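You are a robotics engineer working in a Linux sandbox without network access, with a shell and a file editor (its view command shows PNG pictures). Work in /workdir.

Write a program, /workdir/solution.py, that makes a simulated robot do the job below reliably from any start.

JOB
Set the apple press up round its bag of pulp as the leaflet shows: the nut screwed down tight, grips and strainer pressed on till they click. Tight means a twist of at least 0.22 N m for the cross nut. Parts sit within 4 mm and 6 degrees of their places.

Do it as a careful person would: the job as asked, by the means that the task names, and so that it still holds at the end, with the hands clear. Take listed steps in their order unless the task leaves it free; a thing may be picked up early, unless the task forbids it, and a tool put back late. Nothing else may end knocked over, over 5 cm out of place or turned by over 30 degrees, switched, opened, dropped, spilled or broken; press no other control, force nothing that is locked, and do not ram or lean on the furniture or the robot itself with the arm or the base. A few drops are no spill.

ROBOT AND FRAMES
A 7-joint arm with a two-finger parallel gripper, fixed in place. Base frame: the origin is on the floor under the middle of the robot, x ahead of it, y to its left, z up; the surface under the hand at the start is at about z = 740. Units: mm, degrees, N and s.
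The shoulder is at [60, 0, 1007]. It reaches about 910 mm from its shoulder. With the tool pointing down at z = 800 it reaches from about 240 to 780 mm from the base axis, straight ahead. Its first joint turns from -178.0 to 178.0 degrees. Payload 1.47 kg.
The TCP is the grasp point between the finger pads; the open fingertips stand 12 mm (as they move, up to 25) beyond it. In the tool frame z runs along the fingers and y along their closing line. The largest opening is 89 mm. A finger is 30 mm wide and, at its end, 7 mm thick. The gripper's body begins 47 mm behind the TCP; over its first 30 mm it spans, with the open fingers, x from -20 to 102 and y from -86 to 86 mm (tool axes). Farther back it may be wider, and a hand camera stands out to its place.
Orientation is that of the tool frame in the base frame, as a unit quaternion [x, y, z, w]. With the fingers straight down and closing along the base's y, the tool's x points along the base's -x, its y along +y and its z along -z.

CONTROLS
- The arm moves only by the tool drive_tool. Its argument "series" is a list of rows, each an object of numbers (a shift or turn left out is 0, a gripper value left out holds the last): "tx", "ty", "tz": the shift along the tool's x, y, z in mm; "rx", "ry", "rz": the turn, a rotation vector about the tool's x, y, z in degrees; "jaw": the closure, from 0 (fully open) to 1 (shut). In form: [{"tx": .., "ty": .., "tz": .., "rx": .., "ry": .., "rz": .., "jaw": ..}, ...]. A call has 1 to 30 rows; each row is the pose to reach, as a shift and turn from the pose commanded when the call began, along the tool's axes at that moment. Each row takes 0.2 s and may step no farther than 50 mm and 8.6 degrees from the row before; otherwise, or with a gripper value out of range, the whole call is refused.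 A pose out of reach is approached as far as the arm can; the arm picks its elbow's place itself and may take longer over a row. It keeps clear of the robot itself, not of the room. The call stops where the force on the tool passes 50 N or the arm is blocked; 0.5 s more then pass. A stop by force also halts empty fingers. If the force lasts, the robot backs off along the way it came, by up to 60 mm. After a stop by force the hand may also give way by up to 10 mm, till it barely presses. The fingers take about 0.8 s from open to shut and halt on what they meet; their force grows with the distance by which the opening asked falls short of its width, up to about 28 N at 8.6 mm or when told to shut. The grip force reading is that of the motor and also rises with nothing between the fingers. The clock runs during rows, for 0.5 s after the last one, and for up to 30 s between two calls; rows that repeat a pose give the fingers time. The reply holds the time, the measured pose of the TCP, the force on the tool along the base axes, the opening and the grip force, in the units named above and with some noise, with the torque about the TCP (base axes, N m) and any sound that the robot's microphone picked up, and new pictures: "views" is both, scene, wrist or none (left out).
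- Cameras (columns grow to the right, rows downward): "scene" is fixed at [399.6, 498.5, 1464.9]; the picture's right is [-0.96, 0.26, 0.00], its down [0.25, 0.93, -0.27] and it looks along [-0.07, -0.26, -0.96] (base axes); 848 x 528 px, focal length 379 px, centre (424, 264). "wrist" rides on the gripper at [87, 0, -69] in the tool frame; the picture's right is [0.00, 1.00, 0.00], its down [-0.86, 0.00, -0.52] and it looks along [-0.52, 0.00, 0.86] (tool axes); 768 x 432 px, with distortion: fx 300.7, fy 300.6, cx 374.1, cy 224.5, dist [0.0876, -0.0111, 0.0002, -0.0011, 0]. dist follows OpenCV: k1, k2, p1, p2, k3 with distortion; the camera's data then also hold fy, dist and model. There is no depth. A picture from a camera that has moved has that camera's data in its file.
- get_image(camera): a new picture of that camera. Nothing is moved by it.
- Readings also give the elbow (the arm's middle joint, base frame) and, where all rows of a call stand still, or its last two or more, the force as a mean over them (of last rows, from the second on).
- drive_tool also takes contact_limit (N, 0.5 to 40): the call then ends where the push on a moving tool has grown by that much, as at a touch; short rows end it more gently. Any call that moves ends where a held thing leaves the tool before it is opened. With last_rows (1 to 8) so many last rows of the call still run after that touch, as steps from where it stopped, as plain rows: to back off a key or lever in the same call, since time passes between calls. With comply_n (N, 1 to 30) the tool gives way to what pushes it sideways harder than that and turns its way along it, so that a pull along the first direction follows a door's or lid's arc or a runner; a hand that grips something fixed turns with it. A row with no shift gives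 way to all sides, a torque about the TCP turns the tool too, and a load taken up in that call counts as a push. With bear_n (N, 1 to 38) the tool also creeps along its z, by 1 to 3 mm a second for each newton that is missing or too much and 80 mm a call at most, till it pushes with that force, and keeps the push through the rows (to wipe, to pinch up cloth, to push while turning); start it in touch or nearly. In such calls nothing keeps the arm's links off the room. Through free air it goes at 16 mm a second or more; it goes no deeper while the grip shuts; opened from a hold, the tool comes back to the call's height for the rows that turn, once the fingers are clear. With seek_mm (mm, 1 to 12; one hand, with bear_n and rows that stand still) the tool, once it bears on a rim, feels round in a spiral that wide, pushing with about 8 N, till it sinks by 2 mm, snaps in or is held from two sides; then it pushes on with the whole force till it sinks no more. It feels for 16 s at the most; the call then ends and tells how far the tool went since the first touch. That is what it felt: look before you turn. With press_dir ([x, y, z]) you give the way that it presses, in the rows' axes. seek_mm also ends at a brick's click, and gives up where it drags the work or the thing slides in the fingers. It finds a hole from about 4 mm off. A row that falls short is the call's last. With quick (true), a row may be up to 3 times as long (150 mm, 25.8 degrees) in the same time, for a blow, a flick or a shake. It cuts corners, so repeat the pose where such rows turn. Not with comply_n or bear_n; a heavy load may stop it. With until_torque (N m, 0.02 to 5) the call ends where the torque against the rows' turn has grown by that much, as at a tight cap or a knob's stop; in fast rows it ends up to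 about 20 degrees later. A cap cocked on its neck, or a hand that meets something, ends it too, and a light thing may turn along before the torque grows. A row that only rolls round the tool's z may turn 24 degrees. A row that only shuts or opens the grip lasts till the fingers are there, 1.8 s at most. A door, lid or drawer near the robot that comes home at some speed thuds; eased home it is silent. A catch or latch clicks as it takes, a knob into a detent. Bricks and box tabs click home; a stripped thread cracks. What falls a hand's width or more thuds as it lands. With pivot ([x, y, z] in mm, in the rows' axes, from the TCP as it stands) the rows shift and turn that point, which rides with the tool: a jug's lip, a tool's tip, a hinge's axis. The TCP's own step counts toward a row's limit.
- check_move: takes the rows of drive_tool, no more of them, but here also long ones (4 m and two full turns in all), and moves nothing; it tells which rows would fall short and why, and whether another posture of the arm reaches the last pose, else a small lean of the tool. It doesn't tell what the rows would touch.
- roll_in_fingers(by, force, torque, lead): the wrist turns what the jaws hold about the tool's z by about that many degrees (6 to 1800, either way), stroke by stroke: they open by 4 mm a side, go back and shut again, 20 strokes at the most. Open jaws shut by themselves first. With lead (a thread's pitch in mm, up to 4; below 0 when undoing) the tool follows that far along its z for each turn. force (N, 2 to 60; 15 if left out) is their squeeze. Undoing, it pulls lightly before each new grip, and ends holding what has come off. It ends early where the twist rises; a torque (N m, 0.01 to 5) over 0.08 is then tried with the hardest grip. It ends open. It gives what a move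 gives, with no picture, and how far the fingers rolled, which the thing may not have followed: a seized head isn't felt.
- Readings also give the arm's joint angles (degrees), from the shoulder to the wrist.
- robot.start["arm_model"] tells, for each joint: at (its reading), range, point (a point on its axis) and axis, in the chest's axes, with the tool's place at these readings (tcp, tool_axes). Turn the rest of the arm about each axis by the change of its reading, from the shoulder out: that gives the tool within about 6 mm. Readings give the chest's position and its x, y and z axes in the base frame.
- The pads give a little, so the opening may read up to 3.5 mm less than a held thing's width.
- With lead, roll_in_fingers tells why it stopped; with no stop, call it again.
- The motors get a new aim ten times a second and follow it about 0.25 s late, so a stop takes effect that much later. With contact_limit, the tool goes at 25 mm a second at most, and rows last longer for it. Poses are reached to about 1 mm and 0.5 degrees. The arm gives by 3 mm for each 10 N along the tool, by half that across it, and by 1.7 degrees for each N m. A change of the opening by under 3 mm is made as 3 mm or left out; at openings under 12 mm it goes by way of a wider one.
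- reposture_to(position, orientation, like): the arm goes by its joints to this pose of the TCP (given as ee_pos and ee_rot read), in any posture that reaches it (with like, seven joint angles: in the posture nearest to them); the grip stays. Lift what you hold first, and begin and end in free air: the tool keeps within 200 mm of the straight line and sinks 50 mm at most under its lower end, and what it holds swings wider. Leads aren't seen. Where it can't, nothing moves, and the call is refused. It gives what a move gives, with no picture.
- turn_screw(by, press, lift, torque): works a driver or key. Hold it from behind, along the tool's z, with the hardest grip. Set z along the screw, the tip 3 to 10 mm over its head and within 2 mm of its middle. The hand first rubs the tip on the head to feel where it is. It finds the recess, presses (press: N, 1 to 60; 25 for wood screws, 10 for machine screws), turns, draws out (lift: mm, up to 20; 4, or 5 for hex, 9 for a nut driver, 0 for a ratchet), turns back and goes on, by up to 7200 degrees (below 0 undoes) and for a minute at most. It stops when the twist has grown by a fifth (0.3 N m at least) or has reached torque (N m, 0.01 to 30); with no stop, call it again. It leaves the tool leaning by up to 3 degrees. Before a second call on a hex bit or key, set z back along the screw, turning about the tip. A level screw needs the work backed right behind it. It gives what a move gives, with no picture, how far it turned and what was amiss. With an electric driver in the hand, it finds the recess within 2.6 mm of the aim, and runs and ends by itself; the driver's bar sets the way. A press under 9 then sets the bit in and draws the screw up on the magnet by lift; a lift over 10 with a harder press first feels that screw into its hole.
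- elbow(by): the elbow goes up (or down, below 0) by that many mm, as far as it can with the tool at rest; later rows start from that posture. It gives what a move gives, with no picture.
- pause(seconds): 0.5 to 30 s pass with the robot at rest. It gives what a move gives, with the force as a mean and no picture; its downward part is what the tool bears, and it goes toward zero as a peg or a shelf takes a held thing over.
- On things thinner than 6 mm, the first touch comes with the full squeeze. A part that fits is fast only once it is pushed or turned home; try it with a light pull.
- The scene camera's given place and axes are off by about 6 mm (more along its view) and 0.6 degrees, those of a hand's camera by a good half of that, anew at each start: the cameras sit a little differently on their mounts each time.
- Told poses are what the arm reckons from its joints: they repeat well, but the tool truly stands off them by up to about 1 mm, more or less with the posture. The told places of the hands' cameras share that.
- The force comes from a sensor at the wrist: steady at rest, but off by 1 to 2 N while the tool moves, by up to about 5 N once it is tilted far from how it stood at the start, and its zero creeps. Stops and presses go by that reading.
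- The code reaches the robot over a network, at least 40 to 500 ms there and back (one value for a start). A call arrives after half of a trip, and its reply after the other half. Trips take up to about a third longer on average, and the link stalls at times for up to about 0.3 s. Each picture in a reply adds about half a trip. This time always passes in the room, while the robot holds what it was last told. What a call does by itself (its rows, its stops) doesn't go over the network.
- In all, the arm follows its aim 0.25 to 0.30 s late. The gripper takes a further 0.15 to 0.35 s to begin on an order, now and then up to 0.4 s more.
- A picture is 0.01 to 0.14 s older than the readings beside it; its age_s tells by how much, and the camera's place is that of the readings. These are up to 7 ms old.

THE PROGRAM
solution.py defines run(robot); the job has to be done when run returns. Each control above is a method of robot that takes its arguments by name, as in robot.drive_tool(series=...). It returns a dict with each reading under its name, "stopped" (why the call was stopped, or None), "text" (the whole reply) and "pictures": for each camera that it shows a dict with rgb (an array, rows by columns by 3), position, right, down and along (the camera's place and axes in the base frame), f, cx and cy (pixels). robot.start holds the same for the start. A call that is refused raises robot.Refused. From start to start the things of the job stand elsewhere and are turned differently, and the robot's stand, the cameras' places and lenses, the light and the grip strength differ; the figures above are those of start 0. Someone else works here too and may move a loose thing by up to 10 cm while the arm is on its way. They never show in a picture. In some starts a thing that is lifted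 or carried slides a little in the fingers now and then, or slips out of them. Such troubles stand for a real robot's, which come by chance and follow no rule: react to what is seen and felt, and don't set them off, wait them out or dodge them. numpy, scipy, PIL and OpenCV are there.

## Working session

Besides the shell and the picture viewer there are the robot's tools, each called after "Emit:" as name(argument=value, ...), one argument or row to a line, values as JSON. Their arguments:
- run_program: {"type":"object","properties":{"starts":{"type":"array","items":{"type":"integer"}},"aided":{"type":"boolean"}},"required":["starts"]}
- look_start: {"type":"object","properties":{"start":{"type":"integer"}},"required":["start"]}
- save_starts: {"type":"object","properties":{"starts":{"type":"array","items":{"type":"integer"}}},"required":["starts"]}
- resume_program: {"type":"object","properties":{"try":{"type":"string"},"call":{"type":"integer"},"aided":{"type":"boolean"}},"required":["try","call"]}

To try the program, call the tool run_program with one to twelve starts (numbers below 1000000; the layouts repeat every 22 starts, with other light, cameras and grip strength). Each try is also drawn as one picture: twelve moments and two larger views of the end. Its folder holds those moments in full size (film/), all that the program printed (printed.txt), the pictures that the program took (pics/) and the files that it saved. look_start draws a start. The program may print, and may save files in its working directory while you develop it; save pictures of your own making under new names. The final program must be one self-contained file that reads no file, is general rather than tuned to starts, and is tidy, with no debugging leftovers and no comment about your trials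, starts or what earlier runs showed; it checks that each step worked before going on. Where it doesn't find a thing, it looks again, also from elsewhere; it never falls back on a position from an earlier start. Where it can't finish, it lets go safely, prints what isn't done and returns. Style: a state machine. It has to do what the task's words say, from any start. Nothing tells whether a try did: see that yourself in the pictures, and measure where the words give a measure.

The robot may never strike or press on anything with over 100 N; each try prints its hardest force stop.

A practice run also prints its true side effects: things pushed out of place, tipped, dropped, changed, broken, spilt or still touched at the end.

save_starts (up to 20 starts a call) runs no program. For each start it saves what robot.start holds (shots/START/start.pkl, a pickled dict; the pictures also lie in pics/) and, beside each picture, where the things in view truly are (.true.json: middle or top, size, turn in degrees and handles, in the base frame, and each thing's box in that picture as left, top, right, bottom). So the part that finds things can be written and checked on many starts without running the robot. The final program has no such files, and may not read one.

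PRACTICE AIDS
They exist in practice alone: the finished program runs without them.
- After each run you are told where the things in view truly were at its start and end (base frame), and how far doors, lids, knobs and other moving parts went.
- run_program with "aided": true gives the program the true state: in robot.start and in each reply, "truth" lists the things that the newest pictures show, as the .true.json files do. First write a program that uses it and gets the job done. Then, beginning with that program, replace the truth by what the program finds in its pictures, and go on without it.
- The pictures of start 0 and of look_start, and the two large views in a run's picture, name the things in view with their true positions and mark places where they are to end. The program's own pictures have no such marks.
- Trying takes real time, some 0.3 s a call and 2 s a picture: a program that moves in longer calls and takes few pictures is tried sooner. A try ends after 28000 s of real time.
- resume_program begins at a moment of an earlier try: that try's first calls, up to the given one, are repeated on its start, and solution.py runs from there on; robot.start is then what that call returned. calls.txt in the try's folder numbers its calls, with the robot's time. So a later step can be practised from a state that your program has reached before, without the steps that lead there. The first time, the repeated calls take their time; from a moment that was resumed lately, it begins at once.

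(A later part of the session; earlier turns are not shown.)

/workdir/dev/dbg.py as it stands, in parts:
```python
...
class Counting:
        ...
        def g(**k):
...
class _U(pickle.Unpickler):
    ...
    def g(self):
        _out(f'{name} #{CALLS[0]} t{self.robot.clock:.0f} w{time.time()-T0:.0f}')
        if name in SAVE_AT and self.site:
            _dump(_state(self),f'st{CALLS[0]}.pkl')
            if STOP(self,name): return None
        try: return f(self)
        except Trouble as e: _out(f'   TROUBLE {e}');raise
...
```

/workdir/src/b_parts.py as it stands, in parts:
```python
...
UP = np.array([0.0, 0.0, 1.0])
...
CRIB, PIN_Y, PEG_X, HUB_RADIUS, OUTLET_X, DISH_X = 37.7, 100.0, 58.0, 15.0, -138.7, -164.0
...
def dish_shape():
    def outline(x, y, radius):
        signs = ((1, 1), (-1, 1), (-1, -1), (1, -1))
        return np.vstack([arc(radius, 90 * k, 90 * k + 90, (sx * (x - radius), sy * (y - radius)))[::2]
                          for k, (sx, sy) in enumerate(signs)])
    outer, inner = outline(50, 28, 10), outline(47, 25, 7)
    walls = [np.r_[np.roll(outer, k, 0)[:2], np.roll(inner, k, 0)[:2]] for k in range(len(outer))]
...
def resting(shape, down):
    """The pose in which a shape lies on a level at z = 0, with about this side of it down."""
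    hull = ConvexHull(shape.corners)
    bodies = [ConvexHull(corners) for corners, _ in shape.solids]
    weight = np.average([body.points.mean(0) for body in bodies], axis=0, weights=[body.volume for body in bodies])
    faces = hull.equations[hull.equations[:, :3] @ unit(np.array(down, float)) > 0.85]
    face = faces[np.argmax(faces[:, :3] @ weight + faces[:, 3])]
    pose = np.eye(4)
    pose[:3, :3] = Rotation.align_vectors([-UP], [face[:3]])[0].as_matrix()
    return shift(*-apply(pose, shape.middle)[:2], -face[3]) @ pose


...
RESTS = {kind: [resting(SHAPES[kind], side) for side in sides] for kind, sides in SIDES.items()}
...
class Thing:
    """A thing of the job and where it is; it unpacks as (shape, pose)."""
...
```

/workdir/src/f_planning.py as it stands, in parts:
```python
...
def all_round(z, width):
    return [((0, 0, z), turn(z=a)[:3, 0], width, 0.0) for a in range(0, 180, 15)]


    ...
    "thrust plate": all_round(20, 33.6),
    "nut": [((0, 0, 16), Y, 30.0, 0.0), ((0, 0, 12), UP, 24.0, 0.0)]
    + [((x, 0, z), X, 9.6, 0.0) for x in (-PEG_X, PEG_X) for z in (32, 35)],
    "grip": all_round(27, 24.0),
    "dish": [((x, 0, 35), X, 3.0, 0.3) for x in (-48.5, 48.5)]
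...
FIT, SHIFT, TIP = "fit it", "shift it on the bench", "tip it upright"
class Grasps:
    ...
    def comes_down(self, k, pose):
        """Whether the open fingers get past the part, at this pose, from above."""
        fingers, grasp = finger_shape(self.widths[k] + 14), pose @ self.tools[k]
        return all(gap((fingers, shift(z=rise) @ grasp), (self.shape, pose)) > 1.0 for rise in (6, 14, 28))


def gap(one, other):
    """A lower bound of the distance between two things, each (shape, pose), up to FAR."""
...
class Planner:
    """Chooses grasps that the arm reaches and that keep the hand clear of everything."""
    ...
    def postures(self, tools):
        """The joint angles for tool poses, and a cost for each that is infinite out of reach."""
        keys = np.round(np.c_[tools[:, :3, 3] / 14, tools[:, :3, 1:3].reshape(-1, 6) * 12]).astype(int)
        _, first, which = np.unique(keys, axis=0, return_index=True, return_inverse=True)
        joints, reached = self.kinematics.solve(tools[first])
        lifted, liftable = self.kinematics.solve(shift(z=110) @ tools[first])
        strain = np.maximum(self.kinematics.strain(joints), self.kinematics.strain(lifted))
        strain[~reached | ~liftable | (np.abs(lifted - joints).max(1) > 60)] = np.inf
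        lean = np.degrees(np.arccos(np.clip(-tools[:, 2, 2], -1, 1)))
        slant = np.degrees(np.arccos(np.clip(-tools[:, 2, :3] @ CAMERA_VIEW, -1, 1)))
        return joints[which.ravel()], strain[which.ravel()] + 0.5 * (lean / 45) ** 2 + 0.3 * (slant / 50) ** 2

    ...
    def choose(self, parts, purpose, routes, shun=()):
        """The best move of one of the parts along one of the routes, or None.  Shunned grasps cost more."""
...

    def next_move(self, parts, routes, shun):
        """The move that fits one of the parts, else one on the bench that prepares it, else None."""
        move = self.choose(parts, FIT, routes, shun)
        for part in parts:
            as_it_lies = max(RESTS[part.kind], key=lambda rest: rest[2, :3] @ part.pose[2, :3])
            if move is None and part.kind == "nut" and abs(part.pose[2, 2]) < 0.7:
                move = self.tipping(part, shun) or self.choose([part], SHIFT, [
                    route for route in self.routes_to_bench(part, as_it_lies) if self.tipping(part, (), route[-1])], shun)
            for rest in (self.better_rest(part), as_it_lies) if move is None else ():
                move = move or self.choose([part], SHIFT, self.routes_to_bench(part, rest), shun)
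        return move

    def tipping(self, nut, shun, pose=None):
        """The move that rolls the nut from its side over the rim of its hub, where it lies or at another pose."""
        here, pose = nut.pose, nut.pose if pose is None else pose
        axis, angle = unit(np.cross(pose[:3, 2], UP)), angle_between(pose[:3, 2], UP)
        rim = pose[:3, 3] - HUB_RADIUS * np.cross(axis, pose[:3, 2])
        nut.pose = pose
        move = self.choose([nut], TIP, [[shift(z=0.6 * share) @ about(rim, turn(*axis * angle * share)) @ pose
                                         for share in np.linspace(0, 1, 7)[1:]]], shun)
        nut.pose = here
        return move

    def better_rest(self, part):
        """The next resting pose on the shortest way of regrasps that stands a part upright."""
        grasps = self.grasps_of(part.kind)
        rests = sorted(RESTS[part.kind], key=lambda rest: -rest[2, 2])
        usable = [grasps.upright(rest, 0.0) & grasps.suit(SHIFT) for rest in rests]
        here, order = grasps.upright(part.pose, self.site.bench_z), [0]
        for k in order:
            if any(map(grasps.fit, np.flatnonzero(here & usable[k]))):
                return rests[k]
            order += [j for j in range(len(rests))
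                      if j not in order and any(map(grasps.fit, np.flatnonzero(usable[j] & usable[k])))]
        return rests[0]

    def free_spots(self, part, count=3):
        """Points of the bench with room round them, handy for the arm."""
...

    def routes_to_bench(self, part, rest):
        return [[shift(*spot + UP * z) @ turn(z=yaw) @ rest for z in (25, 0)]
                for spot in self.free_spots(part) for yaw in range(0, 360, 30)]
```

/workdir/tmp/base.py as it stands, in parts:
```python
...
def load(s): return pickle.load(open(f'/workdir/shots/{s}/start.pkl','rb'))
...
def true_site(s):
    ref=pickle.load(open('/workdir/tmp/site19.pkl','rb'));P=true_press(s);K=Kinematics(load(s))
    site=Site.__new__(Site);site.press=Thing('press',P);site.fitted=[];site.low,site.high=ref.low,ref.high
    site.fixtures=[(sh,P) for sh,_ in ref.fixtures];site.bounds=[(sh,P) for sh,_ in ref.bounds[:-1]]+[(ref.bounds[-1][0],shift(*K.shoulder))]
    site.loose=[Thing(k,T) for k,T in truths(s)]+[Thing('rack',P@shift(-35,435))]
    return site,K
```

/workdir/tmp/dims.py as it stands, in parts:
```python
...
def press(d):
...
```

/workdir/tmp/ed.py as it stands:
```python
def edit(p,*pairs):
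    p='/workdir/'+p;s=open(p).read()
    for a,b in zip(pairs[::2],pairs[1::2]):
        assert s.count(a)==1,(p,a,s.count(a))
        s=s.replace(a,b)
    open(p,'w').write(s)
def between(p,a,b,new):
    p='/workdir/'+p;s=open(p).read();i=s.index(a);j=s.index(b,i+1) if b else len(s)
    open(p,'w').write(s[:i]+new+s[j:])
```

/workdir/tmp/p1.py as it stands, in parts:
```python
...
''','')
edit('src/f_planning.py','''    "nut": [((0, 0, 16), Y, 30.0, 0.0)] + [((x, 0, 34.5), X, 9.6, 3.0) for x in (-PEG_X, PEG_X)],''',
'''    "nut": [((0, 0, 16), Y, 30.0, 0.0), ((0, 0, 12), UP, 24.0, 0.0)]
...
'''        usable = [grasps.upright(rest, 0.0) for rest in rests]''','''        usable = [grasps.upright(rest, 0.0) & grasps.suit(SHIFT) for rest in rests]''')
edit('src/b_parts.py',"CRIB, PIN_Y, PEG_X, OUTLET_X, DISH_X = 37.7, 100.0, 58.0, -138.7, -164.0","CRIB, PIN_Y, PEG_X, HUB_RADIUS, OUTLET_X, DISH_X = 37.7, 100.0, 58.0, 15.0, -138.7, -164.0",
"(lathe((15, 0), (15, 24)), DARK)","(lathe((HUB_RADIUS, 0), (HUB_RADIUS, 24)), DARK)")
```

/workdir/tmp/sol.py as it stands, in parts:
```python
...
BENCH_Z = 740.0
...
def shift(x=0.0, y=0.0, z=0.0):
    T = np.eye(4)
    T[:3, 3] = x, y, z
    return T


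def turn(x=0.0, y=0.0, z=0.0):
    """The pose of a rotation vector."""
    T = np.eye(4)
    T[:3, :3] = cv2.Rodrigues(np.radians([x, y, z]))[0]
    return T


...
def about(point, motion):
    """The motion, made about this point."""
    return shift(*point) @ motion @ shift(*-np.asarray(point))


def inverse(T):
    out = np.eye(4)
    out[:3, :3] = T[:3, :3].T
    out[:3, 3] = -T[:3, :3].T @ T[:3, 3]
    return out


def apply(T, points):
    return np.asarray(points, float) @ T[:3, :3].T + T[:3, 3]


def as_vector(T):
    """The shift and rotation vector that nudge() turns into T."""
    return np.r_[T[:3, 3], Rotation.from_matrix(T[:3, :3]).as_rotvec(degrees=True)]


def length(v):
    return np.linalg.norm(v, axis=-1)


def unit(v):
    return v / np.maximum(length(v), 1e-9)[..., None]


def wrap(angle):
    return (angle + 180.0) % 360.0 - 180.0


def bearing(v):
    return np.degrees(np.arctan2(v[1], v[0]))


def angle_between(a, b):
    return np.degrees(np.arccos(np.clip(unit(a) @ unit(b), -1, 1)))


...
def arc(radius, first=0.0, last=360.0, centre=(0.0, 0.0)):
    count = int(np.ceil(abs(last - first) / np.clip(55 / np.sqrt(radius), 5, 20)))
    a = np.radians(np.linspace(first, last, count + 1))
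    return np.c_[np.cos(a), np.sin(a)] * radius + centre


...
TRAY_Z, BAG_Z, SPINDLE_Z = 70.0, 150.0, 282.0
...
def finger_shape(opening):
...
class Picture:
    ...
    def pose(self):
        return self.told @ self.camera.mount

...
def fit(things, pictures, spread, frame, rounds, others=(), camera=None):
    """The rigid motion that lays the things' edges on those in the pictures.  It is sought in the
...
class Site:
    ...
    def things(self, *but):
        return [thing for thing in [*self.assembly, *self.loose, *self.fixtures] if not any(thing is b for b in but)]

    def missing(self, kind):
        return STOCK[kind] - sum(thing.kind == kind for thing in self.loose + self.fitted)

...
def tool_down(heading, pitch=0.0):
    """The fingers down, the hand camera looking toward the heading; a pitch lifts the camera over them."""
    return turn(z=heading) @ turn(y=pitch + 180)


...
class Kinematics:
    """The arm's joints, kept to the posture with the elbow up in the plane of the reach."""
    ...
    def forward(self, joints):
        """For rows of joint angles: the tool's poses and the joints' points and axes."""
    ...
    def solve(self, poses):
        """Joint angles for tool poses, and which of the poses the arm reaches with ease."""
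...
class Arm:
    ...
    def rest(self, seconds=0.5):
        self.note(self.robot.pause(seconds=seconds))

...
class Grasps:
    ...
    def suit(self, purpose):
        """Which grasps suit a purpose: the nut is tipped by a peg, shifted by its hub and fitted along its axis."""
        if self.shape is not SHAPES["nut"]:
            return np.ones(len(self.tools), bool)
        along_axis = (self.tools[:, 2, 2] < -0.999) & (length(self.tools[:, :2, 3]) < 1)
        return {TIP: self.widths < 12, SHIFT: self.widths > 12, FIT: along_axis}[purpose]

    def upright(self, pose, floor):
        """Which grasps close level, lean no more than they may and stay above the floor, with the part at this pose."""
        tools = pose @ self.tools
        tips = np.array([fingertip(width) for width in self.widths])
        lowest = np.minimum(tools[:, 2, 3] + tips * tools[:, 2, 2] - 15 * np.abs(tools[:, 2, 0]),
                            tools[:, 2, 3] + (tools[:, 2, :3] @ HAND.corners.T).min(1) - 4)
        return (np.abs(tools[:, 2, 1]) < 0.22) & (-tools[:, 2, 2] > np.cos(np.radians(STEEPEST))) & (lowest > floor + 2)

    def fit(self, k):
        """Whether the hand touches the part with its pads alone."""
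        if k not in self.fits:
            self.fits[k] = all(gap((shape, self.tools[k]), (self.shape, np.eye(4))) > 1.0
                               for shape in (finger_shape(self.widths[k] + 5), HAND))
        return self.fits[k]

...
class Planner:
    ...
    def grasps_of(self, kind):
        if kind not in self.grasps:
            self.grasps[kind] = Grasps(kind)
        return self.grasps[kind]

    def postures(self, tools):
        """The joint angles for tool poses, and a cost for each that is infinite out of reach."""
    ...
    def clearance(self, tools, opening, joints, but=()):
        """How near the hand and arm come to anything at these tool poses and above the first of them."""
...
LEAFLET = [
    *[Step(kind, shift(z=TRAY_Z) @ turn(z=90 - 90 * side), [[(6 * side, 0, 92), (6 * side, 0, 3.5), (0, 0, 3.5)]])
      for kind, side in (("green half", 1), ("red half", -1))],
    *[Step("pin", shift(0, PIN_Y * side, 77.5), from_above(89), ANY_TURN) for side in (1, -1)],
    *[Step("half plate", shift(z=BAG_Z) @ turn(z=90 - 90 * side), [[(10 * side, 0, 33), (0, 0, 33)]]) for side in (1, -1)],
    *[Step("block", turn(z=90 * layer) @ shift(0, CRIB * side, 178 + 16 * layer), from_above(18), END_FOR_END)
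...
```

```bash
cd /workdir/tmp; cat > p2.py <<'E'
from ed import *
edit('src/b_parts.py','''        signs = ((1, 1), (-1, 1), (-1, -1), (1, -1))
        return np.vstack([arc(radius, 90 * k, 90 * k + 90, (sx * (x - radius), sy * (y - radius)))[::2]
                          for k, (sx, sy) in enumerate(signs)])
''','''        angles = np.radians([90 * corner + a for corner in range(4) for a in (0.1, 30, 60, 89.9)])
        outward = np.c_[np.cos(angles), np.sin(angles)]
        return np.sign(outward) * [x - radius, y - radius] + radius * outward
''')
edit('src/f_planning.py','''((0, 0, 12), UP, 24.0, 0.0)]''','''((0, 0, 12), UP, 24.0, 0.0), ((0, 0, 1), X, 30.0, 2.0)]''')
between('src/f_planning.py','    def next_move(','    def tipping(','''    def next_move(self, parts, routes, shun):
        """The move that fits one of the parts, else one on the bench that prepares it, else None."""
        return next(filter(None, self.moves(parts, routes, shun)), None)

    def moves(self, parts, routes, shun):
        """The moves to try for these parts, the most direct first."""
        yield self.choose(parts, FIT, routes, shun)
        for part in parts:
            yield self.tipping(part, shun)
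        for part in parts:
            as_it_lies = max(RESTS[part.kind], key=lambda rest: rest[2, :3] @ part.pose[2, :3])
            yield self.shifting(part, as_it_lies, shun, lambda: self.tipping(part) or self.choose([part], FIT, routes))
            yield self.shifting(part, self.better_rest(part), shun, lambda: True)

    def shifting(self, part, rest, shun, useful):
        """A move to a free spot of the bench, where the part, in this resting pose, has to pass a test."""
        here = part.pose
        routes = [[shift(*spot + UP * z) @ turn(z=yaw) @ rest for z in (25, 0)]
                  for spot in self.free_spots(part) for yaw in range(0, 360, 30)]
        for _ in range(10):
            move = self.choose([part], SHIFT, routes, shun)
            if move is None:
                break
            part.pose = move.route[-1]
            passed, part.pose = useful(), here
            if passed:
                return move
            routes = [route for route in routes if route is not move.route]
        return None

''')
between('src/f_planning.py','    def tipping(','    def better_rest(','''    def tipping(self, nut, shun=()):
        """The move that rolls a nut from its side over the rim of its hub; None for any other part."""
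        if nut.kind != "nut" or abs(nut.pose[2, 2]) > 0.7:
            return None
        bore = nut.pose[:3, 2]
        axis, angle = unit(np.cross(bore, UP)), angle_between(bore, UP)
        rim = nut.pose[:3, 3] - HUB_RADIUS * np.cross(axis, bore)
        return self.choose([nut], TIP, [[shift(z=0.6 * share) @ about(rim, turn(*axis * angle * share)) @ nut.pose
                                         for share in np.linspace(0, 1, 7)[1:]]], shun)

''')
between('src/f_planning.py','\n    def routes_to_bench(',None,'')
E
python3 p2.py; cat > tp.py <<'E'
from base import *
rng=np.random.default_rng(0)
for s in map(int,sys.argv[3:]):
    site,K=true_site(s);pl=Planner(site,K);out=f'== {s} '
    while site.missing('grip'):
        t=Thing('grip',site.press.pose@shift(rng.uniform(-270,100),rng.uniform(-500,560))@turn(z=rng.uniform(0,360))@RESTS['grip'][0])
        if length((t.centre-K.shoulder)[:2])<830 and all(gap(t,o)>15 for o in site.things()): site.loose.append(t)
    if site.missing('nut'): continue
    for i,st in enumerate(LEAFLET[:int(sys.argv[2])]):
        t0=time.time();frame=site.press.pose if st.kind!='grip' else site.fitted[-1 if site.fitted[-1].kind=='nut' else -2].pose
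        if i<int(sys.argv[1]):
            p=[p for p in site.loose if p.kind==st.kind][0];p.pose=frame@st.place;site.loose.remove(p);site.fitted.append(p);continue
        out+=' | '+st.kind
        for hop in range(4):
            parts=[p for p in site.loose if p.kind==st.kind]
            m=pl.next_move(parts,st.routes(frame),[])
            if m is None: out+=' NONE';break
            a,b=m.part.pose@m.tool,m.route[-1]@m.tool;qa,qb=K.solve([a,b])[0]
            f=lambda T:np.copysign(np.degrees(np.arccos(min(1,-T[2,2]))),T[2,0])
            out+=f' {m.purpose[:2]}({m.cost:.1f} w{m.width:.0f} {f(a):.0f},{f(b):.0f})'
            m.part.pose=m.route[-1]
            if m.purpose==FIT:
                if st.kind=='nut': m.part.pose=m.part.pose@shift(z=-24)
                site.loose.remove(m.part);site.fitted.append(m.part);break
        if time.time()-t0>15: out+=f' t{time.time()-t0:.0f}'
    print(out,flush=True)
E
export OMP_NUM_THREADS=1; (python3 tp.py 13 18 0 1 2 3 4 5 6 7 8 9 10 > o1.txt &  sleep 2; python3 tp.py 13 18 11 12 13 15 16 17 18 19 20 21 > o2.txt; wait); cat o1.txt o2.txt
```

```text
== 0  | nut NONE | grip fi(3.4 w24 -41,50) | grip sh(0.7 w24 -8,-8) fi(3.1 w24 -40,50) | dish fi(2.3 w3 -10,-10) | strainer fi(2.8 w28 -0,-0)
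== 1  | nut ti(3.8 w10 50,-40) fi(0.6 w30 -0,-0) | grip sh(0.8 w24 -8,-8) fi(3.7 w24 51,-40) | grip NONE t24 | dish fi(2.5 w3 20,20) | strainer fi(3.2 w28 -0,-0)
== 2  | nut NONE | grip fi(3.5 w24 -41,50) | grip NONE t24 | dish fi(2.5 w3 10,10) | strainer fi(2.9 w28 -0,-0)
== 3  | nut fi(0.4 w30 -0,-0) | grip sh(1.4 w24 12,12) fi(3.6 w24 40,-50) | grip sh(1.1 w24 -7,-7) fi(5.0 w24 -40,50) | dish fi(2.0 w3 -10,-10) | strainer fi(2.8 w28 -0,-0)
== 4  | nut ti(3.6 w10 50,-40) fi(1.1 w30 -0,-0) | grip sh(0.8 w24 -8,-8) fi(3.3 w24 -41,50) t26 | grip NONE t22 | dish fi(3.0 w56 10,10) | strainer fi(3.1 w28 -0,-0)
== 5  | nut NONE | grip sh(1.8 w24 -8,-8) fi(3.3 w24 -40,50) | grip NONE t22 | dish fi(2.7 w3 -10,-10) | strainer fi(2.9 w28 -0,-0)
== 6  | nut ti(3.3 w10 50,-40) fi(0.7 w30 -0,-0) | grip fi(3.5 w24 -41,50) | grip NONE t24 | dish fi(2.7 w3 10,10) | strainer fi(2.9 w28 -0,-0)
== 7  | nut NONE | grip fi(3.9 w24 51,-40) | grip NONE t24 | dish fi(2.2 w3 -10,-10) | strainer fi(2.8 w28 -0,-0)
== 8  | nut ti(3.5 w10 50,-40) fi(1.5 w30 -0,-0) | grip fi(3.4 w24 -41,50) | grip sh(0.6 w24 -8,-8) fi(3.3 w24 -40,50) | dish fi(5.7 w56 10,10) | strainer fi(3.1 w28 -0,-0)
== 9  | nut NONE | grip fi(3.4 w24 -41,50) | grip sh(1.9 w24 -7,-7) fi(3.0 w24 -41,50) | dish fi(3.9 w3 30,30) | strainer fi(3.2 w28 -0,-0)
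== 10  | nut NONE | grip fi(4.9 w24 51,-40) | grip sh(0.6 w24 -7,-7) fi(2.9 w24 -41,50) | dish fi(1.9 w3 -10,-10) | strainer fi(2.8 w28 -0,-0)
== 11  | nut ti(4.9 w10 50,-40) fi(1.0 w30 -0,-0) | grip fi(3.3 w24 51,-40) | grip fi(3.4 w24 51,-40) | dish fi(3.9 w3 -30,-30) | strainer fi(3.6 w28 -0,-0)
== 12  | nut NONE | grip NONE t48 | grip NONE t49 | dish fi(2.0 w3 -0,-0) | strainer fi(2.8 w28 -0,-0)
== 13  | nut NONE | grip fi(4.4 w24 40,-50) | grip sh(4.9 w24 -21,-21) fi(3.9 w24 51,-40) | dish fi(2.1 w3 -0,-0) | strainer fi(2.8 w28 -0,-0)
== 15  | nut ti(4.6 w10 50,-40) fi(0.9 w30 -0,-0) | grip sh(0.8 w24 -7,-7) fi(3.3 w24 -41,50) | grip sh(0.9 w24 -8,-8) fi(4.2 w24 51,-40) | dish fi(2.3 w3 10,10) | strainer fi(2.8 w28 -0,-0)
== 16  | nut ti(3.1 w10 50,-40) fi(0.4 w30 -0,-0) | grip sh(1.1 w24 -7,-7) fi(4.6 w24 41,-50) | grip NONE t22 | dish fi(3.1 w3 20,20) | strainer fi(3.2 w28 -0,-0)
== 17  | nut NONE | grip sh(1.3 w24 -7,-7) fi(4.3 w24 50,-40) | grip sh(0.8 w24 -8,-8) fi(3.0 w24 -40,50) | dish fi(3.9 w3 -30,-30) | strainer fi(3.2 w28 -0,-0)
== 18  | nut ti(4.1 w10 50,-40) fi(1.1 w30 -0,-0) | grip fi(3.4 w24 -40,50) | grip fi(4.7 w24 -41,50) | dish fi(4.8 w3 10,10) | strainer fi(3.6 w28 -0,-0)
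== 19  | nut NONE | grip fi(3.9 w24 51,-40) | grip NONE t24 | dish fi(2.9 w3 -20,-20) | strainer fi(2.8 w28 -0,-0)
== 20  | nut ti(3.1 w10 50,-40) fi(1.7 w30 -0,-0) | grip fi(3.5 w24 -41,50) | grip NONE t24 | dish fi(1.9 w56 -0,-0) | strainer fi(2.8 w28 -0,-0)
== 21  | nut ti(3.1 w10 50,-40) fi(0.4 w30 -0,-0) | grip sh(0.6 w24 -8,-8) fi(3.1 w24 -40,50) t26 | grip NONE t21 | dish fi(2.5 w3 -10,-10) | strainer fi(2.9 w28 -0,-0)
```

```bash
cd /workdir/tmp; cat > p3.py <<'E'
from ed import *
between('src/f_planning.py','    def next_move(','    def shifting(','''    def next_move(self, parts, routes, shun):
        """A move that gains something, else one that takes a part, as it lies, to where there is such a move."""
        move = self.gaining_move(parts, routes, shun)
        for part in parts:
            move = move or self.shifting(part, resting(part.shape, -part.pose[2, :3]), shun,
                                         lambda: self.gaining_move([part], routes, ()))
        return move

    def gaining_move(self, parts, routes, shun):
        """The move that fits one of the parts, else one that turns a part toward upright, else None."""
        move = self.choose(parts, FIT, routes, shun)
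        for part in parts:
            if move is None and part.pose[2, 2] < 0.8:
                move = self.tipping(part, shun) or self.shifting(part, self.better_rest(part), shun, lambda: True)
        return move

''')
edit('src/f_planning.py','def tipping(self, nut, shun=()):','def tipping(self, nut, shun):',
'''            routes = [route for route in routes if route is not move.route]''','''            routes = [route for route in routes if np.abs(route[-1] - move.route[-1])[:3, :3].max() > 0.1]''','for _ in range(10):','for _ in range(12):')
edit('src/b_parts.py','''    faces = hull.equations[hull.equations[:, :3] @ unit(np.array(down, float)) > 0.85]
''','''    facing = hull.equations[:, :3] @ unit(np.array(down, float))
    faces = hull.equations[facing > facing.max() - 0.12]
''')
E
python3 -c "
from base import *
pickle.dump(RESTS,open('rests.pkl','wb'))"; python3 p3.py; python3 -c "
from base import *
R=pickle.load(open('rests.pkl','rb'))
print([(k,i) for k in R for i in range(len(R[k])) if np.abs(R[k][i]-RESTS[k][i]).max()>0.01])"
export OMP_NUM_THREADS=1; (python3 tp.py 13 16 0 1 2 3 4 5 6 7 8 9 10 > o1.txt &  sleep 2; python3 tp.py 13 16 11 12 13 15 16 17 18 19 20 21 > o2.txt; wait); cat o1.txt o2.txt
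```

```text
[]
== 0  | nut sh(2.3 w24 20,20) ti(3.9 w10 50,-40) fi(0.5 w30 -0,-0) t25 | grip fi(3.3 w24 -41,50) | grip sh(0.7 w24 -8,-8) fi(3.5 w24 -40,50)
== 1  | nut ti(3.8 w10 50,-40) fi(0.6 w30 -0,-0) | grip sh(0.8 w24 -8,-8) fi(3.7 w24 51,-40) | grip NONE t25
== 2  | nut sh(0.6 w24 -0,-0) ti(3.4 w10 50,-40) fi(0.5 w30 -0,-0) | grip fi(3.5 w24 -41,50) | grip NONE t25
== 3  | nut fi(0.4 w30 -0,-0) | grip sh(1.4 w24 12,12) fi(3.6 w24 40,-50) | grip sh(1.1 w24 -7,-7) fi(5.0 w24 -40,50)
== 4  | nut ti(3.6 w10 50,-40) fi(1.1 w30 -0,-0) | grip sh(0.8 w24 -8,-8) fi(3.3 w24 -41,50) t23 | grip NONE t19
== 5  | nut sh(1.0 w24 -0,-0) ti(3.1 w10 50,-40) fi(0.3 w30 -0,-0) | grip sh(1.8 w24 -8,-8) fi(3.1 w24 -40,50) | grip NONE t21
== 6  | nut ti(3.3 w10 50,-40) fi(0.7 w30 -0,-0) | grip fi(3.5 w24 -41,50) | grip NONE t21
== 7  | nut NONE | grip fi(3.9 w24 51,-40) | grip NONE t21
== 8  | nut ti(3.5 w10 50,-40) fi(1.5 w30 -0,-0) | grip fi(3.4 w24 -41,50) | grip sh(0.6 w24 -8,-8) fi(3.3 w24 -40,50)
== 9  | nut sh(1.0 w24 -10,-10) ti(3.1 w10 50,-40) fi(0.4 w30 -0,-0) | grip fi(3.2 w24 -41,50) | grip sh(1.9 w24 -7,-7) fi(3.3 w24 -41,50)
== 10  | nut sh(0.8 w24 10,10) ti(4.0 w10 50,-40) fi(0.7 w30 -0,-0) | grip fi(4.8 w24 51,-40) | grip sh(0.6 w24 -7,-7) fi(3.3 w24 -41,50)
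== 11  | nut ti(4.9 w10 50,-40) fi(1.0 w30 -0,-0) | grip fi(3.3 w24 51,-40) | grip fi(3.4 w24 51,-40)
== 12  | nut sh(0.5 w24 -0,-0) ti(3.1 w10 50,-40) NONE | grip NONE t50 | grip NONE t47
== 13  | nut sh(0.4 w24 -0,-0) ti(3.1 w10 50,-40) fi(0.4 w30 -0,-0) | grip fi(3.8 w24 50,-40) | grip sh(4.9 w24 -21,-21) fi(4.1 w24 51,-40)
== 15  | nut ti(4.6 w10 50,-40) fi(0.9 w30 -0,-0) | grip sh(0.8 w24 -7,-7) fi(3.3 w24 -41,50) | grip sh(0.9 w24 -8,-8) fi(4.2 w24 51,-40)
== 16  | nut ti(3.1 w10 50,-40) fi(0.4 w30 -0,-0) | grip sh(1.1 w24 -7,-7) fi(4.6 w24 41,-50) | grip NONE t20
== 17  | nut sh(2.4 w24 30,30) ti(3.8 w10 50,-40) fi(0.5 w30 -0,-0) | grip sh(1.3 w24 -7,-7) fi(4.1 w24 50,-40) | grip sh(0.8 w24 -8,-8) fi(3.3 w24 -40,50)
== 18  | nut ti(4.1 w10 50,-40) fi(1.1 w30 -0,-0) | grip fi(3.4 w24 -40,50) | grip fi(4.7 w24 -41,50)
== 19  | nut sh(0.6 w24 -0,-0) ti(3.1 w10 50,-40) fi(0.4 w30 -0,-0) | grip fi(3.8 w24 51,-40) | grip NONE t20
== 20  | nut ti(3.1 w10 50,-40) fi(1.7 w30 -0,-0) | grip fi(3.5 w24 -41,50) | grip NONE t21
== 21  | nut ti(3.1 w10 50,-40) fi(0.4 w30 -0,-0) | grip sh(0.6 w24 -8,-8) fi(3.1 w24 -40,50) t24 | grip NONE t20
```

```bash
cd /workdir/tmp; cat > t4.py <<'E'
from base import *
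K=Kinematics(load(12));print(K.shoulder, K.points-K.shoulder, length(K.points[5]-K.tool[:3,3]))
for j4 in (10,15,20,22,26,30,40):
    q=np.array([0,30,0,j4,0,60,0.]);T,p,a=K.forward(q);print(j4,length(p[0,5]-K.shoulder),length(p[0,4]-K.shoulder),length(p[0,6]-p[0,5]))
for r in (543,560,593):
  for z in (1000,1026,1050,1080):
    out=[]
    for lean in (0,10,20,30,40):
        T=shift(K.shoulder[0]+r,0,z)@turn(y=-lean)@tool_down(180)@shift(z=-24)
        j,ok=K.solve([T]);e=length(K.forward(j)[0][0][:3,3]-T[:3,3]);out.append(f'{j[0,3]:.0f}/{e:.0f}')
    print(r,z,out)
E
python3 t4.py; python3 - <<'E'
import pickle
for s in (12,34):
    d=pickle.load(open(f'/workdir/shots/{s}/start.pkl','rb'));print(d['chest position'])
E
```

```text
[  60.     -0.01 1007.  ] [[  0.     0.     0.  ]
 [  0.     0.     0.  ]
 [-27.65 239.01 167.2 ]
 [  2.84 216.9  203.8 ]
 [207.21  65.46 445.9 ]
 [207.21  65.46 445.9 ]
 [260.1   10.75 349.  ]] 258.2144268482147
10 644.7131539625185 644.7131539625185 123.20758999193205
15 647.2652801934929 647.2652801934929 123.20758999193198
20 648.5937678204347 648.5937678204347 123.20758999193211
22 648.7818859316893 648.7818859316893 123.20758999193212
26 648.569283880026 648.569283880026 123.20758999193183
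30 647.5718860775233 647.5718860775233 123.20758999193177
40 641.6554464456335 641.6554464456335 123.207589991932
543 1000 ['92/0', '106/0', '118/0', '129/0', '139/0']
543 1026 ['87/0', '102/0', '115/0', '126/0', '137/0']
543 1050 ['83/0', '98/0', '111/0', '123/0', '134/0']
543 1080 ['76/0', '93/0', '107/0', '119/0', '130/0']
560 1000 ['87/0', '102/0', '115/0', '126/0', '136/0']
560 1026 ['82/0', '98/0', '111/0', '123/0', '133/0']
560 1050 ['78/0', '94/0', '108/0', '120/0', '131/0']
560 1080 ['71/0', '88/0', '103/0', '116/0', '127/0']
593 1000 ['76/0', '93/0', '107/0', '119/0', '129/0']
593 1026 ['71/0', '89/0', '104/0', '116/0', '127/0']
593 1050 ['66/0', '85/0', '100/0', '113/0', '124/0']
593 1080 ['57/0', '79/0', '95/0', '109/0', '121/0']
[-0.0, 0.0, 1007.0]
[-0.0, -0.2, 1006.9]
```

```bash
cd /workdir/tmp; cat > t2.py <<'E'
from base import *
for s,n in ((12,13),(2,15)):
    site,K=true_site(s);pl=Planner(site,K)
    for i,st in enumerate(LEAFLET[:n]):
        ps=[p for p in site.loose if p.kind==st.kind]
        p=ps[0] if ps else Thing(st.kind,None)
        p.pose=site.press.pose@st.place if i<13 else site.press.pose@shift(z=260) if i==13 else site.press.pose@shift(z=260)@st.place
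        if ps: site.loose.remove(p)
        site.fitted.append(p)
    st=LEAFLET[n];g=pl.grasps_of(st.kind)
    route=st.routes(site.press.pose@shift(z=260*(n>13)))[0]
    ks=np.flatnonzero(g.upright(route[-1],740)&g.suit(FIT)&(g.tools[:,2,2]<-.999));j,c=pl.postures(route[-1]@g.tools[ks])
    print(len(ks),np.isfinite(c).sum(),j[:3],c[:3])
    print(K.solve([shift(z=z)@route[-1]@g.tools[ks[0]] for z in (0,50,80,110,140)]))
    ok=[(k,jj,cc) for k,jj,cc in zip(ks,j,c) if np.isfinite(cc) and g.fit(k)]
    print([round(pl.clearance([T@g.tools[k] for T in route],g.widths[k]+8,jj,[]),1) for k,jj,cc in ok[:10]])
E
python3 t2.py
```

```text
12 4 [[ 44.04  24.63   0.    69.28  -0.01  86.08 179.03]
 [ 44.04  24.47   0.    70.17  -0.01  85.35 179.03]
 [ 44.04  24.47   0.    70.17  -0.01  85.35 179.03]] [inf inf inf]
(array([[ 44.04,  24.63,   0.  ,  69.28,  -0.01,  86.08, 179.03],
       [ 44.04,  28.3 ,   0.  ,  55.27,  -0.01,  96.42, 179.03],
       [ 44.04,  33.67,   0.  ,  41.29,  -0.01, 105.03, 179.03],
       [ 44.04,  43.74,   0.  ,  22.  ,  -0.01, 117.37, 179.03],
       [ 44.04,  39.94,   0.  ,  22.  ,  -0.01, 117.31, 179.03]]), array([False, False, False, False, False]))
[]
216 198 [[ -6.01 -11.66   0.   112.76  -0.    78.9  -96.01]
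 [ -7.09 -11.48   0.   112.59  -0.    78.89 -97.1 ]
 [ -7.09 -11.48   0.   112.59  -0.    78.89 -97.1 ]] [0.36 0.36 0.36]
(array([[ -6.01, -11.66,   0.  , 112.76,  -0.  ,  78.9 , -96.01],
       [ -6.01, -10.69,   0.  , 103.6 ,  -0.  ,  87.09, -96.01],
       [ -6.01,  -9.42,   0.  ,  97.32,  -0.  ,  92.11, -96.01],
       [ -6.01,  -7.59,   0.  ,  90.3 ,  -0.  ,  97.29, -96.01],
       [ -6.01,  -5.09,   0.  ,  82.33,  -0.  , 102.75, -96.01]]), array([ True,  True,  True,  True,  True]))
[np.float32(11.2), np.float32(11.2), np.float32(11.2), np.float32(11.2), np.float32(11.2), np.float32(11.2), np.float32(11.2), np.float32(11.2), np.float32(11.2), np.float32(11.2)]
```

```bash
cd /workdir/tmp; cat > p4.py <<'E'
from ed import *
edit('src/f_planning.py','''    "grip": all_round(27, 24.0),''','''    "grip": all_round(27, 24.0) + [((0, 0, 22), UP, 44.0, 1.0)],''',
'''        lifted, liftable = self.kinematics.solve(shift(z=110) @ tools[first])
''','''        lifts = np.clip(BENCH_Z + SPINDLE_Z + 70 - tools[first, 2, 3], 50, 110)
        lifted, liftable = self.kinematics.solve([shift(z=lift) @ tool for lift, tool in zip(lifts, tools[first])])
''')
E
python3 p4.py; cat > t2.py <<'E'
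from base import *
site,K=true_site(7);pl=Planner(site,K)
for i,st in enumerate(LEAFLET[:13]):
    p=[p for p in site.loose if p.kind==st.kind][0];p.pose=site.press.pose@st.place;site.loose.remove(p);site.fitted.append(p)
nut=[p for p in site.loose if p.kind=='nut'][0];g=pl.grasps_of('nut');print(nut.pose)
for flip in (0,180):
  pose=about(nut.centre,turn(z=flip))@nut.pose
  ks=np.flatnonzero(g.upright(pose,740));j,c=pl.postures(pose@g.tools[ks])
  for w in (30,24,9.6):
    sel=[(k,cc) for k,cc in zip(ks,c) if g.widths[k]==w]
    fin=[k for k,cc in sel if np.isfinite(cc)]
    print(w,len(sel),len(fin),sum(map(g.fit,fin)),sum(g.fit(k) and g.comes_down(k,pose) for k in fin), sum(g.fit(k) for k,_ in sel))
    if w==30: print([(round(float(np.degrees(np.arccos(-(pose@g.tools[k])[2,2])))),round(float(gap((finger_shape(35),g.tools[k]),(g.shape,np.eye(4)))),1)) for k in fin])
E
python3 t2.py
```

```text
[[ -0.96  -0.     0.29 214.15]
 [  0.29  -0.     0.96 793.87]
 [  0.     1.     0.   755.  ]
 [  0.     0.     0.     1.  ]]
30 90 11 0 0 0
[(40, -2.7), (40, -2.7), (40, -5.0), (30, -3.4), (30, -3.6), (30, -4.9), (40, -2.7), (40, -2.7), (40, -5.0), (50, -2.4), (50, -4.4)]
24 90 0 0 0 90
9.6 360 25 0 0 90
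30 90 8 0 0 0
[(40, -4.1), (40, -4.9), (40, -3.9), (50, -4.4), (50, -4.2), (40, -4.9), (40, -4.1), (40, -3.9)]
24 90 0 0 0 90
9.6 360 48 4 4 90
```

```bash
cd /workdir/tmp; python3 - <<'E'
from ed import *
edit('src/f_planning.py',', ((0, 0, 1), X, 30.0, 2.0)]',']')
edit('tmp/tp.py',"    if site.missing('nut'): continue\n","    if site.missing('nut'): site.loose.append(Thing('nut',site.press.pose@shift(-200,-200)))\n",
"out+=' | '+st.kind","out+='|'+st.kind[:2]","""            out+=f' {m.purpose[:2]}({m.cost:.1f} w{m.width:.0f} {f(a):.0f},{f(b):.0f})'""","""            out+=f' {m.purpose[0]}{m.cost:.0f}'+(f'({f(a):.0f},{f(b):.0f})' if abs(f(a))>25 and i<13 else '')""")
E
export OMP_NUM_THREADS=1; (python3 tp.py 0 18 0 1 2 3 4 5 6 7 8 9 10 > o1.txt &  sleep 2; python3 tp.py 0 18 11 12 13 14 15 16 17 18 19 20 21 > o2.txt; wait); cat o1.txt o2.txt
```

```text
Still running in the background as job /tmp/bash_jobs.1000/f6dc4b229c7e (pid 2462).
```

```bash
cd /workdir/tmp; sleep 120; cat o1.txt o2.txt
```

```text
== 0 |gr f2|re f1|pi f1|pi f1|ha f3(30,30)|ha f3|bl f3|bl f3|bl f4|bl f4|bl f3|bl f3|th f1|nu s2 t4 f0 t20|gr f3|gr s1 f3|di f2|st f3
== 1 |gr f2|re f1|pi f1|pi f1|ha f3(30,30)|ha f3|bl f3|bl f3|bl f4(30,30)|bl f4|bl f4|bl f3|th f1|nu t4 f1|gr s1 f4|gr NONE t22|di f3|st f3
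== 2 |gr f1|re f1|pi f1|pi f1|ha f3|ha f3|bl f3|bl f3|bl f4(30,30)|bl f4|bl f3|bl f4|th f1|nu s1 t3 f1|gr f4|gr NONE t22|di f2|st f3
== 3 |gr f3|re f1|pi f1|pi f2|ha f3(30,30)|ha f3(30,30)|bl f4|bl f4|bl f4|bl f4|bl f4|bl f4|th f1|nu f0|gr s1 f4|gr s1 f5|di f2|st f3
== 4 |gr f1|re f1|pi f1|pi f1|ha f3|ha f3|bl f3|bl f3|bl f4(30,30)|bl f4|bl f3|bl f5(-40,-40)|th f1|nu t4 f1|gr s1 f3 t24|gr NONE t20|di f3|st f3
== 5 |gr f2|re f1|pi f1|pi f1|ha f3(30,30)|ha f3|bl f3|bl f3|bl f4(30,30)|bl f5(30,30)|bl f3|bl f4|th f1|nu s1 t3 f0|gr s2 f3|gr NONE t21|di f3|st f3
== 6 |gr f1|re f1|pi f1|pi f1|ha f3(30,30)|ha f3|bl f3|bl f3|bl f4|bl f4|bl f3|bl f4|th f1|nu t3 f1|gr f4|gr NONE t21|di f3|st f3
== 7 |gr f1|re f1|pi f1|pi f1|ha f3(30,30)|ha f3(30,30)|bl f3|bl f3|bl f3(30,30)|bl f4|bl f3|bl f4|th f1|nu NONE|gr f5|gr NONE t16|di f2|st f3
== 8 |gr f1|re f1|pi f1|pi f1|ha f3|ha f3|bl f3|bl f3|bl f4(30,30)|bl f4(30,30)|bl f3|bl f3|th f1|nu t4 f1|gr f3|gr s1 f3|di f6|st f3
== 9 |gr f1|re f1|pi f1|pi f1|ha f3|ha f3|bl f3|bl f3|bl f4(30,30)|bl f5|bl f3|bl f5|th f1|nu s1 t3 f0|gr f3|gr s2 f3|di f4|st f4
== 10 |gr f1|re f1|pi f1|pi f2|ha f3(30,30)|ha f3|bl f3|bl f3|bl f4|bl f4|bl f4|bl f4|th f1|nu s1 t4 f1|gr f5|gr s1 f3|di f2|st f3
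== 11 |gr f1|re f1|pi f1|pi f1|ha f3|ha f3|bl f3|bl f3|bl f4(30,30)|bl f4(30,30)|bl f3|bl NONE t19|th f1|nu t5 f1|gr f3|gr f3|di f4|st f4
== 12 |gr f2|re f1|pi f1|pi f2|ha f2(30,30)|ha f3|bl f3|bl f3|bl f5|bl f6|bl f3|bl f5|th f1(30,30)|nu s1 t3 f0|gr NONE t45|gr NONE t44|di f2|st f3
== 13 |gr f1|re f1|pi f1|pi f1|ha f3(30,30)|ha f3(30,30)|bl f3|bl f3|bl f3(30,30)|bl f4(30,30)|bl f4|bl f4|th f1|nu s0 t3 f0|gr f4|gr s5 f4|di f2|st f3
== 14 |gr f1|re f1|pi f1|pi f1|ha f3(30,30)|ha f3|bl f3|bl f3|bl f4|bl f4|bl f4|bl NONE t20|th f0|nu NONE|gr s2 f3|gr s1 f3|di f3|st f3
== 15 |gr f1|re f1|pi f1|pi f1|ha f3|ha f3|bl f3|bl f3|bl f4|bl f4|bl f3|bl f4|th f1|nu t5 f1|gr s1 f4|gr s1 f4|di f2|st f3
== 16 |gr f1|re f1|pi f1|pi f1|ha f3(30,30)|ha f3|bl f3|bl f3|bl f4(30,30)|bl f4(30,30)|bl f5|bl f7|th f1|nu t3 f0|gr s1 f4 t25|gr NONE t20|di f3|st f3
== 17 |gr f1|re f1|pi f1|pi f1|ha f3|ha f3|bl f3|bl f3|bl f4|bl f4|bl f3|bl f4|th f0|nu s2 t4 f1 t26|gr f3|gr f5|di f4|st f4
== 18 |gr f1|re f1|pi f1|pi f1|ha f3|ha f3(30,30)|bl f3|bl f3|bl f4(30,30)|bl f9|bl f3|bl f3|th f1|nu t4 f1|gr NONE t32|gr NONE t32|di f5|st f4
== 19 |gr f1|re f5(40,40)|pi f1|pi f1|ha f3|ha f3|bl f3|bl f3|bl f4|bl f4|bl f3|bl f4|th f1|nu s1 t3 f0|gr f4|gr f5|di f3|st f3
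== 20 |gr f1|re f1|pi f1|pi f1|ha f3(30,30)|ha f3|bl f3|bl f3|bl f4(30,30)|bl f4|bl f3|bl f3|th f1|nu t3 f2|gr f5|gr s1 f3|di f2|st f3
== 21 |gr f1|re f1|pi f1|pi f1|ha f3(30,30)|ha f3|bl f3|bl f3|bl f4(30,30)|bl f4|bl f4|bl f4|th f1|nu t3 f0|gr s3 f4|gr NONE t16|di f2|st f3
```

```bash
cd /workdir/tmp; python3 - <<'E'
from ed import *
edit('tmp/tp.py',"            if m is None: out+=' NONE';break","""            if m is None:
                out+=' NONE'+str([(apply(inverse(site.press.pose),p.centre)[:2].round().tolist(),round(length((p.centre-K.shoulder)[:2])),round(wrap(bearing(p.pose[:3,2 if p.kind=='grip' else 0])-bearing(p.centre-K.shoulder)))) for p in parts]);break""")
E
export OMP_NUM_THREADS=1; (timeout 500 python3 tp.py 14 16 0 1 2 4 5 6 7 > o1.txt &  sleep 2; timeout 500 python3 tp.py 6 12 11 14 > o2.txt;  timeout 300 python3 tp.py 14 16 12 18 >> o2.txt; wait); cat o1.txt o2.txt
```

```text
== 0 |gr f3|gr s1 f3
== 1 |gr s1 f4|gr NONE[([-15.0, -88.0], 536, 36)] t25
== 2 |gr f4|gr NONE[([-3.0, 57.0], 472, 88)] t25
== 4 |gr s1 f4|gr NONE[([81.0, -12.0], 519, -98)] t25
== 5 |gr f3|gr s1 f3
== 6 |gr s4 f3|gr NONE[([34.0, 9.0], 512, 54)] t26
== 7 |gr f3|gr NONE[([10.0, 44.0], 559, -58)] t25
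== 11 |bl f3|bl f3|bl f4(30,30)|bl f4(30,30)|bl f3|bl NONE[([-208.0, -54.0], 224, 17)] t22
== 14 |bl f3|bl f3|bl f4|bl f4|bl f4|bl NONE[([-218.0, -188.0], 320, 33)] t23
== 12 |gr f3|gr f3
== 18 |gr f3|gr f3
```

```bash
cd /workdir/tmp; cat > t2.py <<'E'
from base import *
site,K=true_site(11);pl=Planner(site,K)
P=site.press.pose
b=min([p for p in site.loose if p.kind=='block'],key=lambda p:length(p.centre-K.shoulder))
for i,st in enumerate(LEAFLET[:11]):
    p=[p for p in site.loose if p.kind==st.kind and p is not b][0];p.pose=site.press.pose@st.place;site.loose.remove(p);site.fitted.append(p)
print(as_vector(inverse(P)@b.pose),[(t.kind,apply(inverse(P),t.centre).round()) for t in site.loose])
g=pl.grasps_of('block');ks=np.flatnonzero(g.upright(b.pose,740));j,c=pl.postures(b.pose@g.tools[ks])
ok=[(k,jj,cc) for k,jj,cc in zip(ks,j,c) if np.isfinite(cc) and g.fit(k)];print(len(ks),len(ok))
res=[(pl.clearance([b.pose@g.tools[k]],g.widths[k]+14,jj,[b]),cc,k,jj) for k,jj,cc in ok];res.sort(key=lambda r:-r[0])
for cl,cc,k,jj in res[:5]: print('  ',round(cl,1),round(cc,1),apply(inverse(P)@b.pose@g.tools[k],[0,0,24]).round(),(inverse(P)@b.pose@g.tools[k])[:3,2],jj.round())
for lean in (0,10,20,30,40):
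  for x in (-40,-20,0,20,40):
    for y in (Y,-Y):
        sg=np.sign(b.pose[:3,0]@(b.centre-K.shoulder))
        T=shift(x,0,12)@turn(y=-lean*sg*-1)@turn(z=90-90*y[1])@turn(y=180)@shift(z=-24);T=b.pose@T
        jj,okk=K.solve([T,shift(z=110)@T])
        if x in(-20,20): print(lean,x,y[1],(inverse(P)@T)[:3,2],jj[0].round(),okk,round(pl.clearance([T],36,jj[0],[b]),1))
E
python3 t2.py
```

```text
[-208.    -54.05    0.      0.      0.      3.  ] [('block', array([-208.,  -54.,   12.])), ('thrust plate', array([  57., -435.,   13.])), ('dish', array([-211.,  110.,   22.])), ('nut', array([-226.,  340.,   15.])), ('strainer', array([-90., 435.,  51.])), ('rack', array([-35., 435.,  22.]))]
1122 213
   5.4 1.1 [-263.  -57.    8.] [-0.34 -0.02 -0.94] [-14. -16.   0. 170.  -8.  45. -10.]
   4.8 1.0 [-262.  -57.   12.] [-0.34 -0.02 -0.94] [-13. -14.   0. 167.  -7.  46. -10.]
   2.4 1.0 [-259.  -57.    8.] [-0.34 -0.02 -0.94] [-13. -14.   0. 167.  -7.  46. -10.]
   1.8 1.0 [-258.  -57.   12.] [-0.34 -0.02 -0.94] [-13. -14.   0. 167.  -7.  46. -10.]
   1.2 1.0 [-257.  -57.   16.] [-0.34 -0.02 -0.94] [-13. -17.   0. 169.  -7.  47. -10.]
0 -20 1.0 [ 0.  0. -1.] [-16. -30.   0. 182.   0.  29. 161.] [False False] 13.9
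0 -20 -1.0 [-0. -0. -1.] [-16. -30.   0. 182.   0.  29. -19.] [False False] 13.0
0 20 1.0 [ 0.  0. -1.] [-13. -19.   0. 174.   0.  25. 164.] [False False] 5.6
0 20 -1.0 [-0. -0. -1.] [-13. -19.   0. 174.   0.  25. -16.] [False False] -0.5
10 -20 1.0 [-0.17 -0.01 -0.98] [-14. -20.   0. 173.  -5.  37. 167.] [ True False] 12.6
10 -20 -1.0 [-0.17 -0.01 -0.98] [-14. -20.   0. 173.  -5.  37. -13.] [ True False] -0.6
10 20 1.0 [-0.17 -0.01 -0.98] [-11. -12.   0. 165.  -4.  36. 169.] [False  True] -4.6
10 20 -1.0 [-0.17 -0.01 -0.98] [-11. -12.   0. 165.  -4.  36. -11.] [ True  True] -5.5
20 -20 1.0 [-0.34 -0.02 -0.94] [-11. -10.   0. 164.  -7.  46. 171.] [False False] 6.4
20 -20 -1.0 [-0.34 -0.02 -0.94] [-11. -10.   0. 164.  -7.  46.  -9.] [ True  True] -11.8
20 20 1.0 [-0.34 -0.02 -0.94] [-10.  -3.   0. 156.  -6.  47. 172.] [False False] -10.8
20 20 -1.0 [-0.34 -0.02 -0.94] [-10.  -3.   0. 156.  -6.  47.  -8.] [ True  True] -11.6
30 -20 1.0 [-0.5  -0.03 -0.87] [-10.   0.   0. 154.  -8.  55. 173.] [False False] -2.9
30 -20 -1.0 [-0.5  -0.03 -0.87] [-10.   0.   0. 154.  -8.  55.  -7.] [ True  True] -10.1
30 20 1.0 [-0.5  -0.03 -0.87] [ -8.   6.   0. 147.  -7.  57. 174.] [False False] -15.9
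30 20 -1.0 [-0.5  -0.03 -0.87] [ -8.   6.   0. 147.  -7.  57.  -6.] [ True  True] -18.4
40 -20 1.0 [-0.64 -0.03 -0.77] [ -8.  10.   0. 145.  -8.  64. 175.] [False False] -19.7
40 -20 -1.0 [-0.64 -0.03 -0.77] [ -8.  10.   0. 145.  -8.  64.  -5.] [ True  True] -26.0
40 20 1.0 [-0.64 -0.03 -0.77] [ -7.  15.   0. 137.  -7.  67. 175.] [False False] -23.1
40 20 -1.0 [-0.64 -0.03 -0.77] [ -7.  15.   0. 137.  -7.  67.  -5.] [ True  True] -26.0
```

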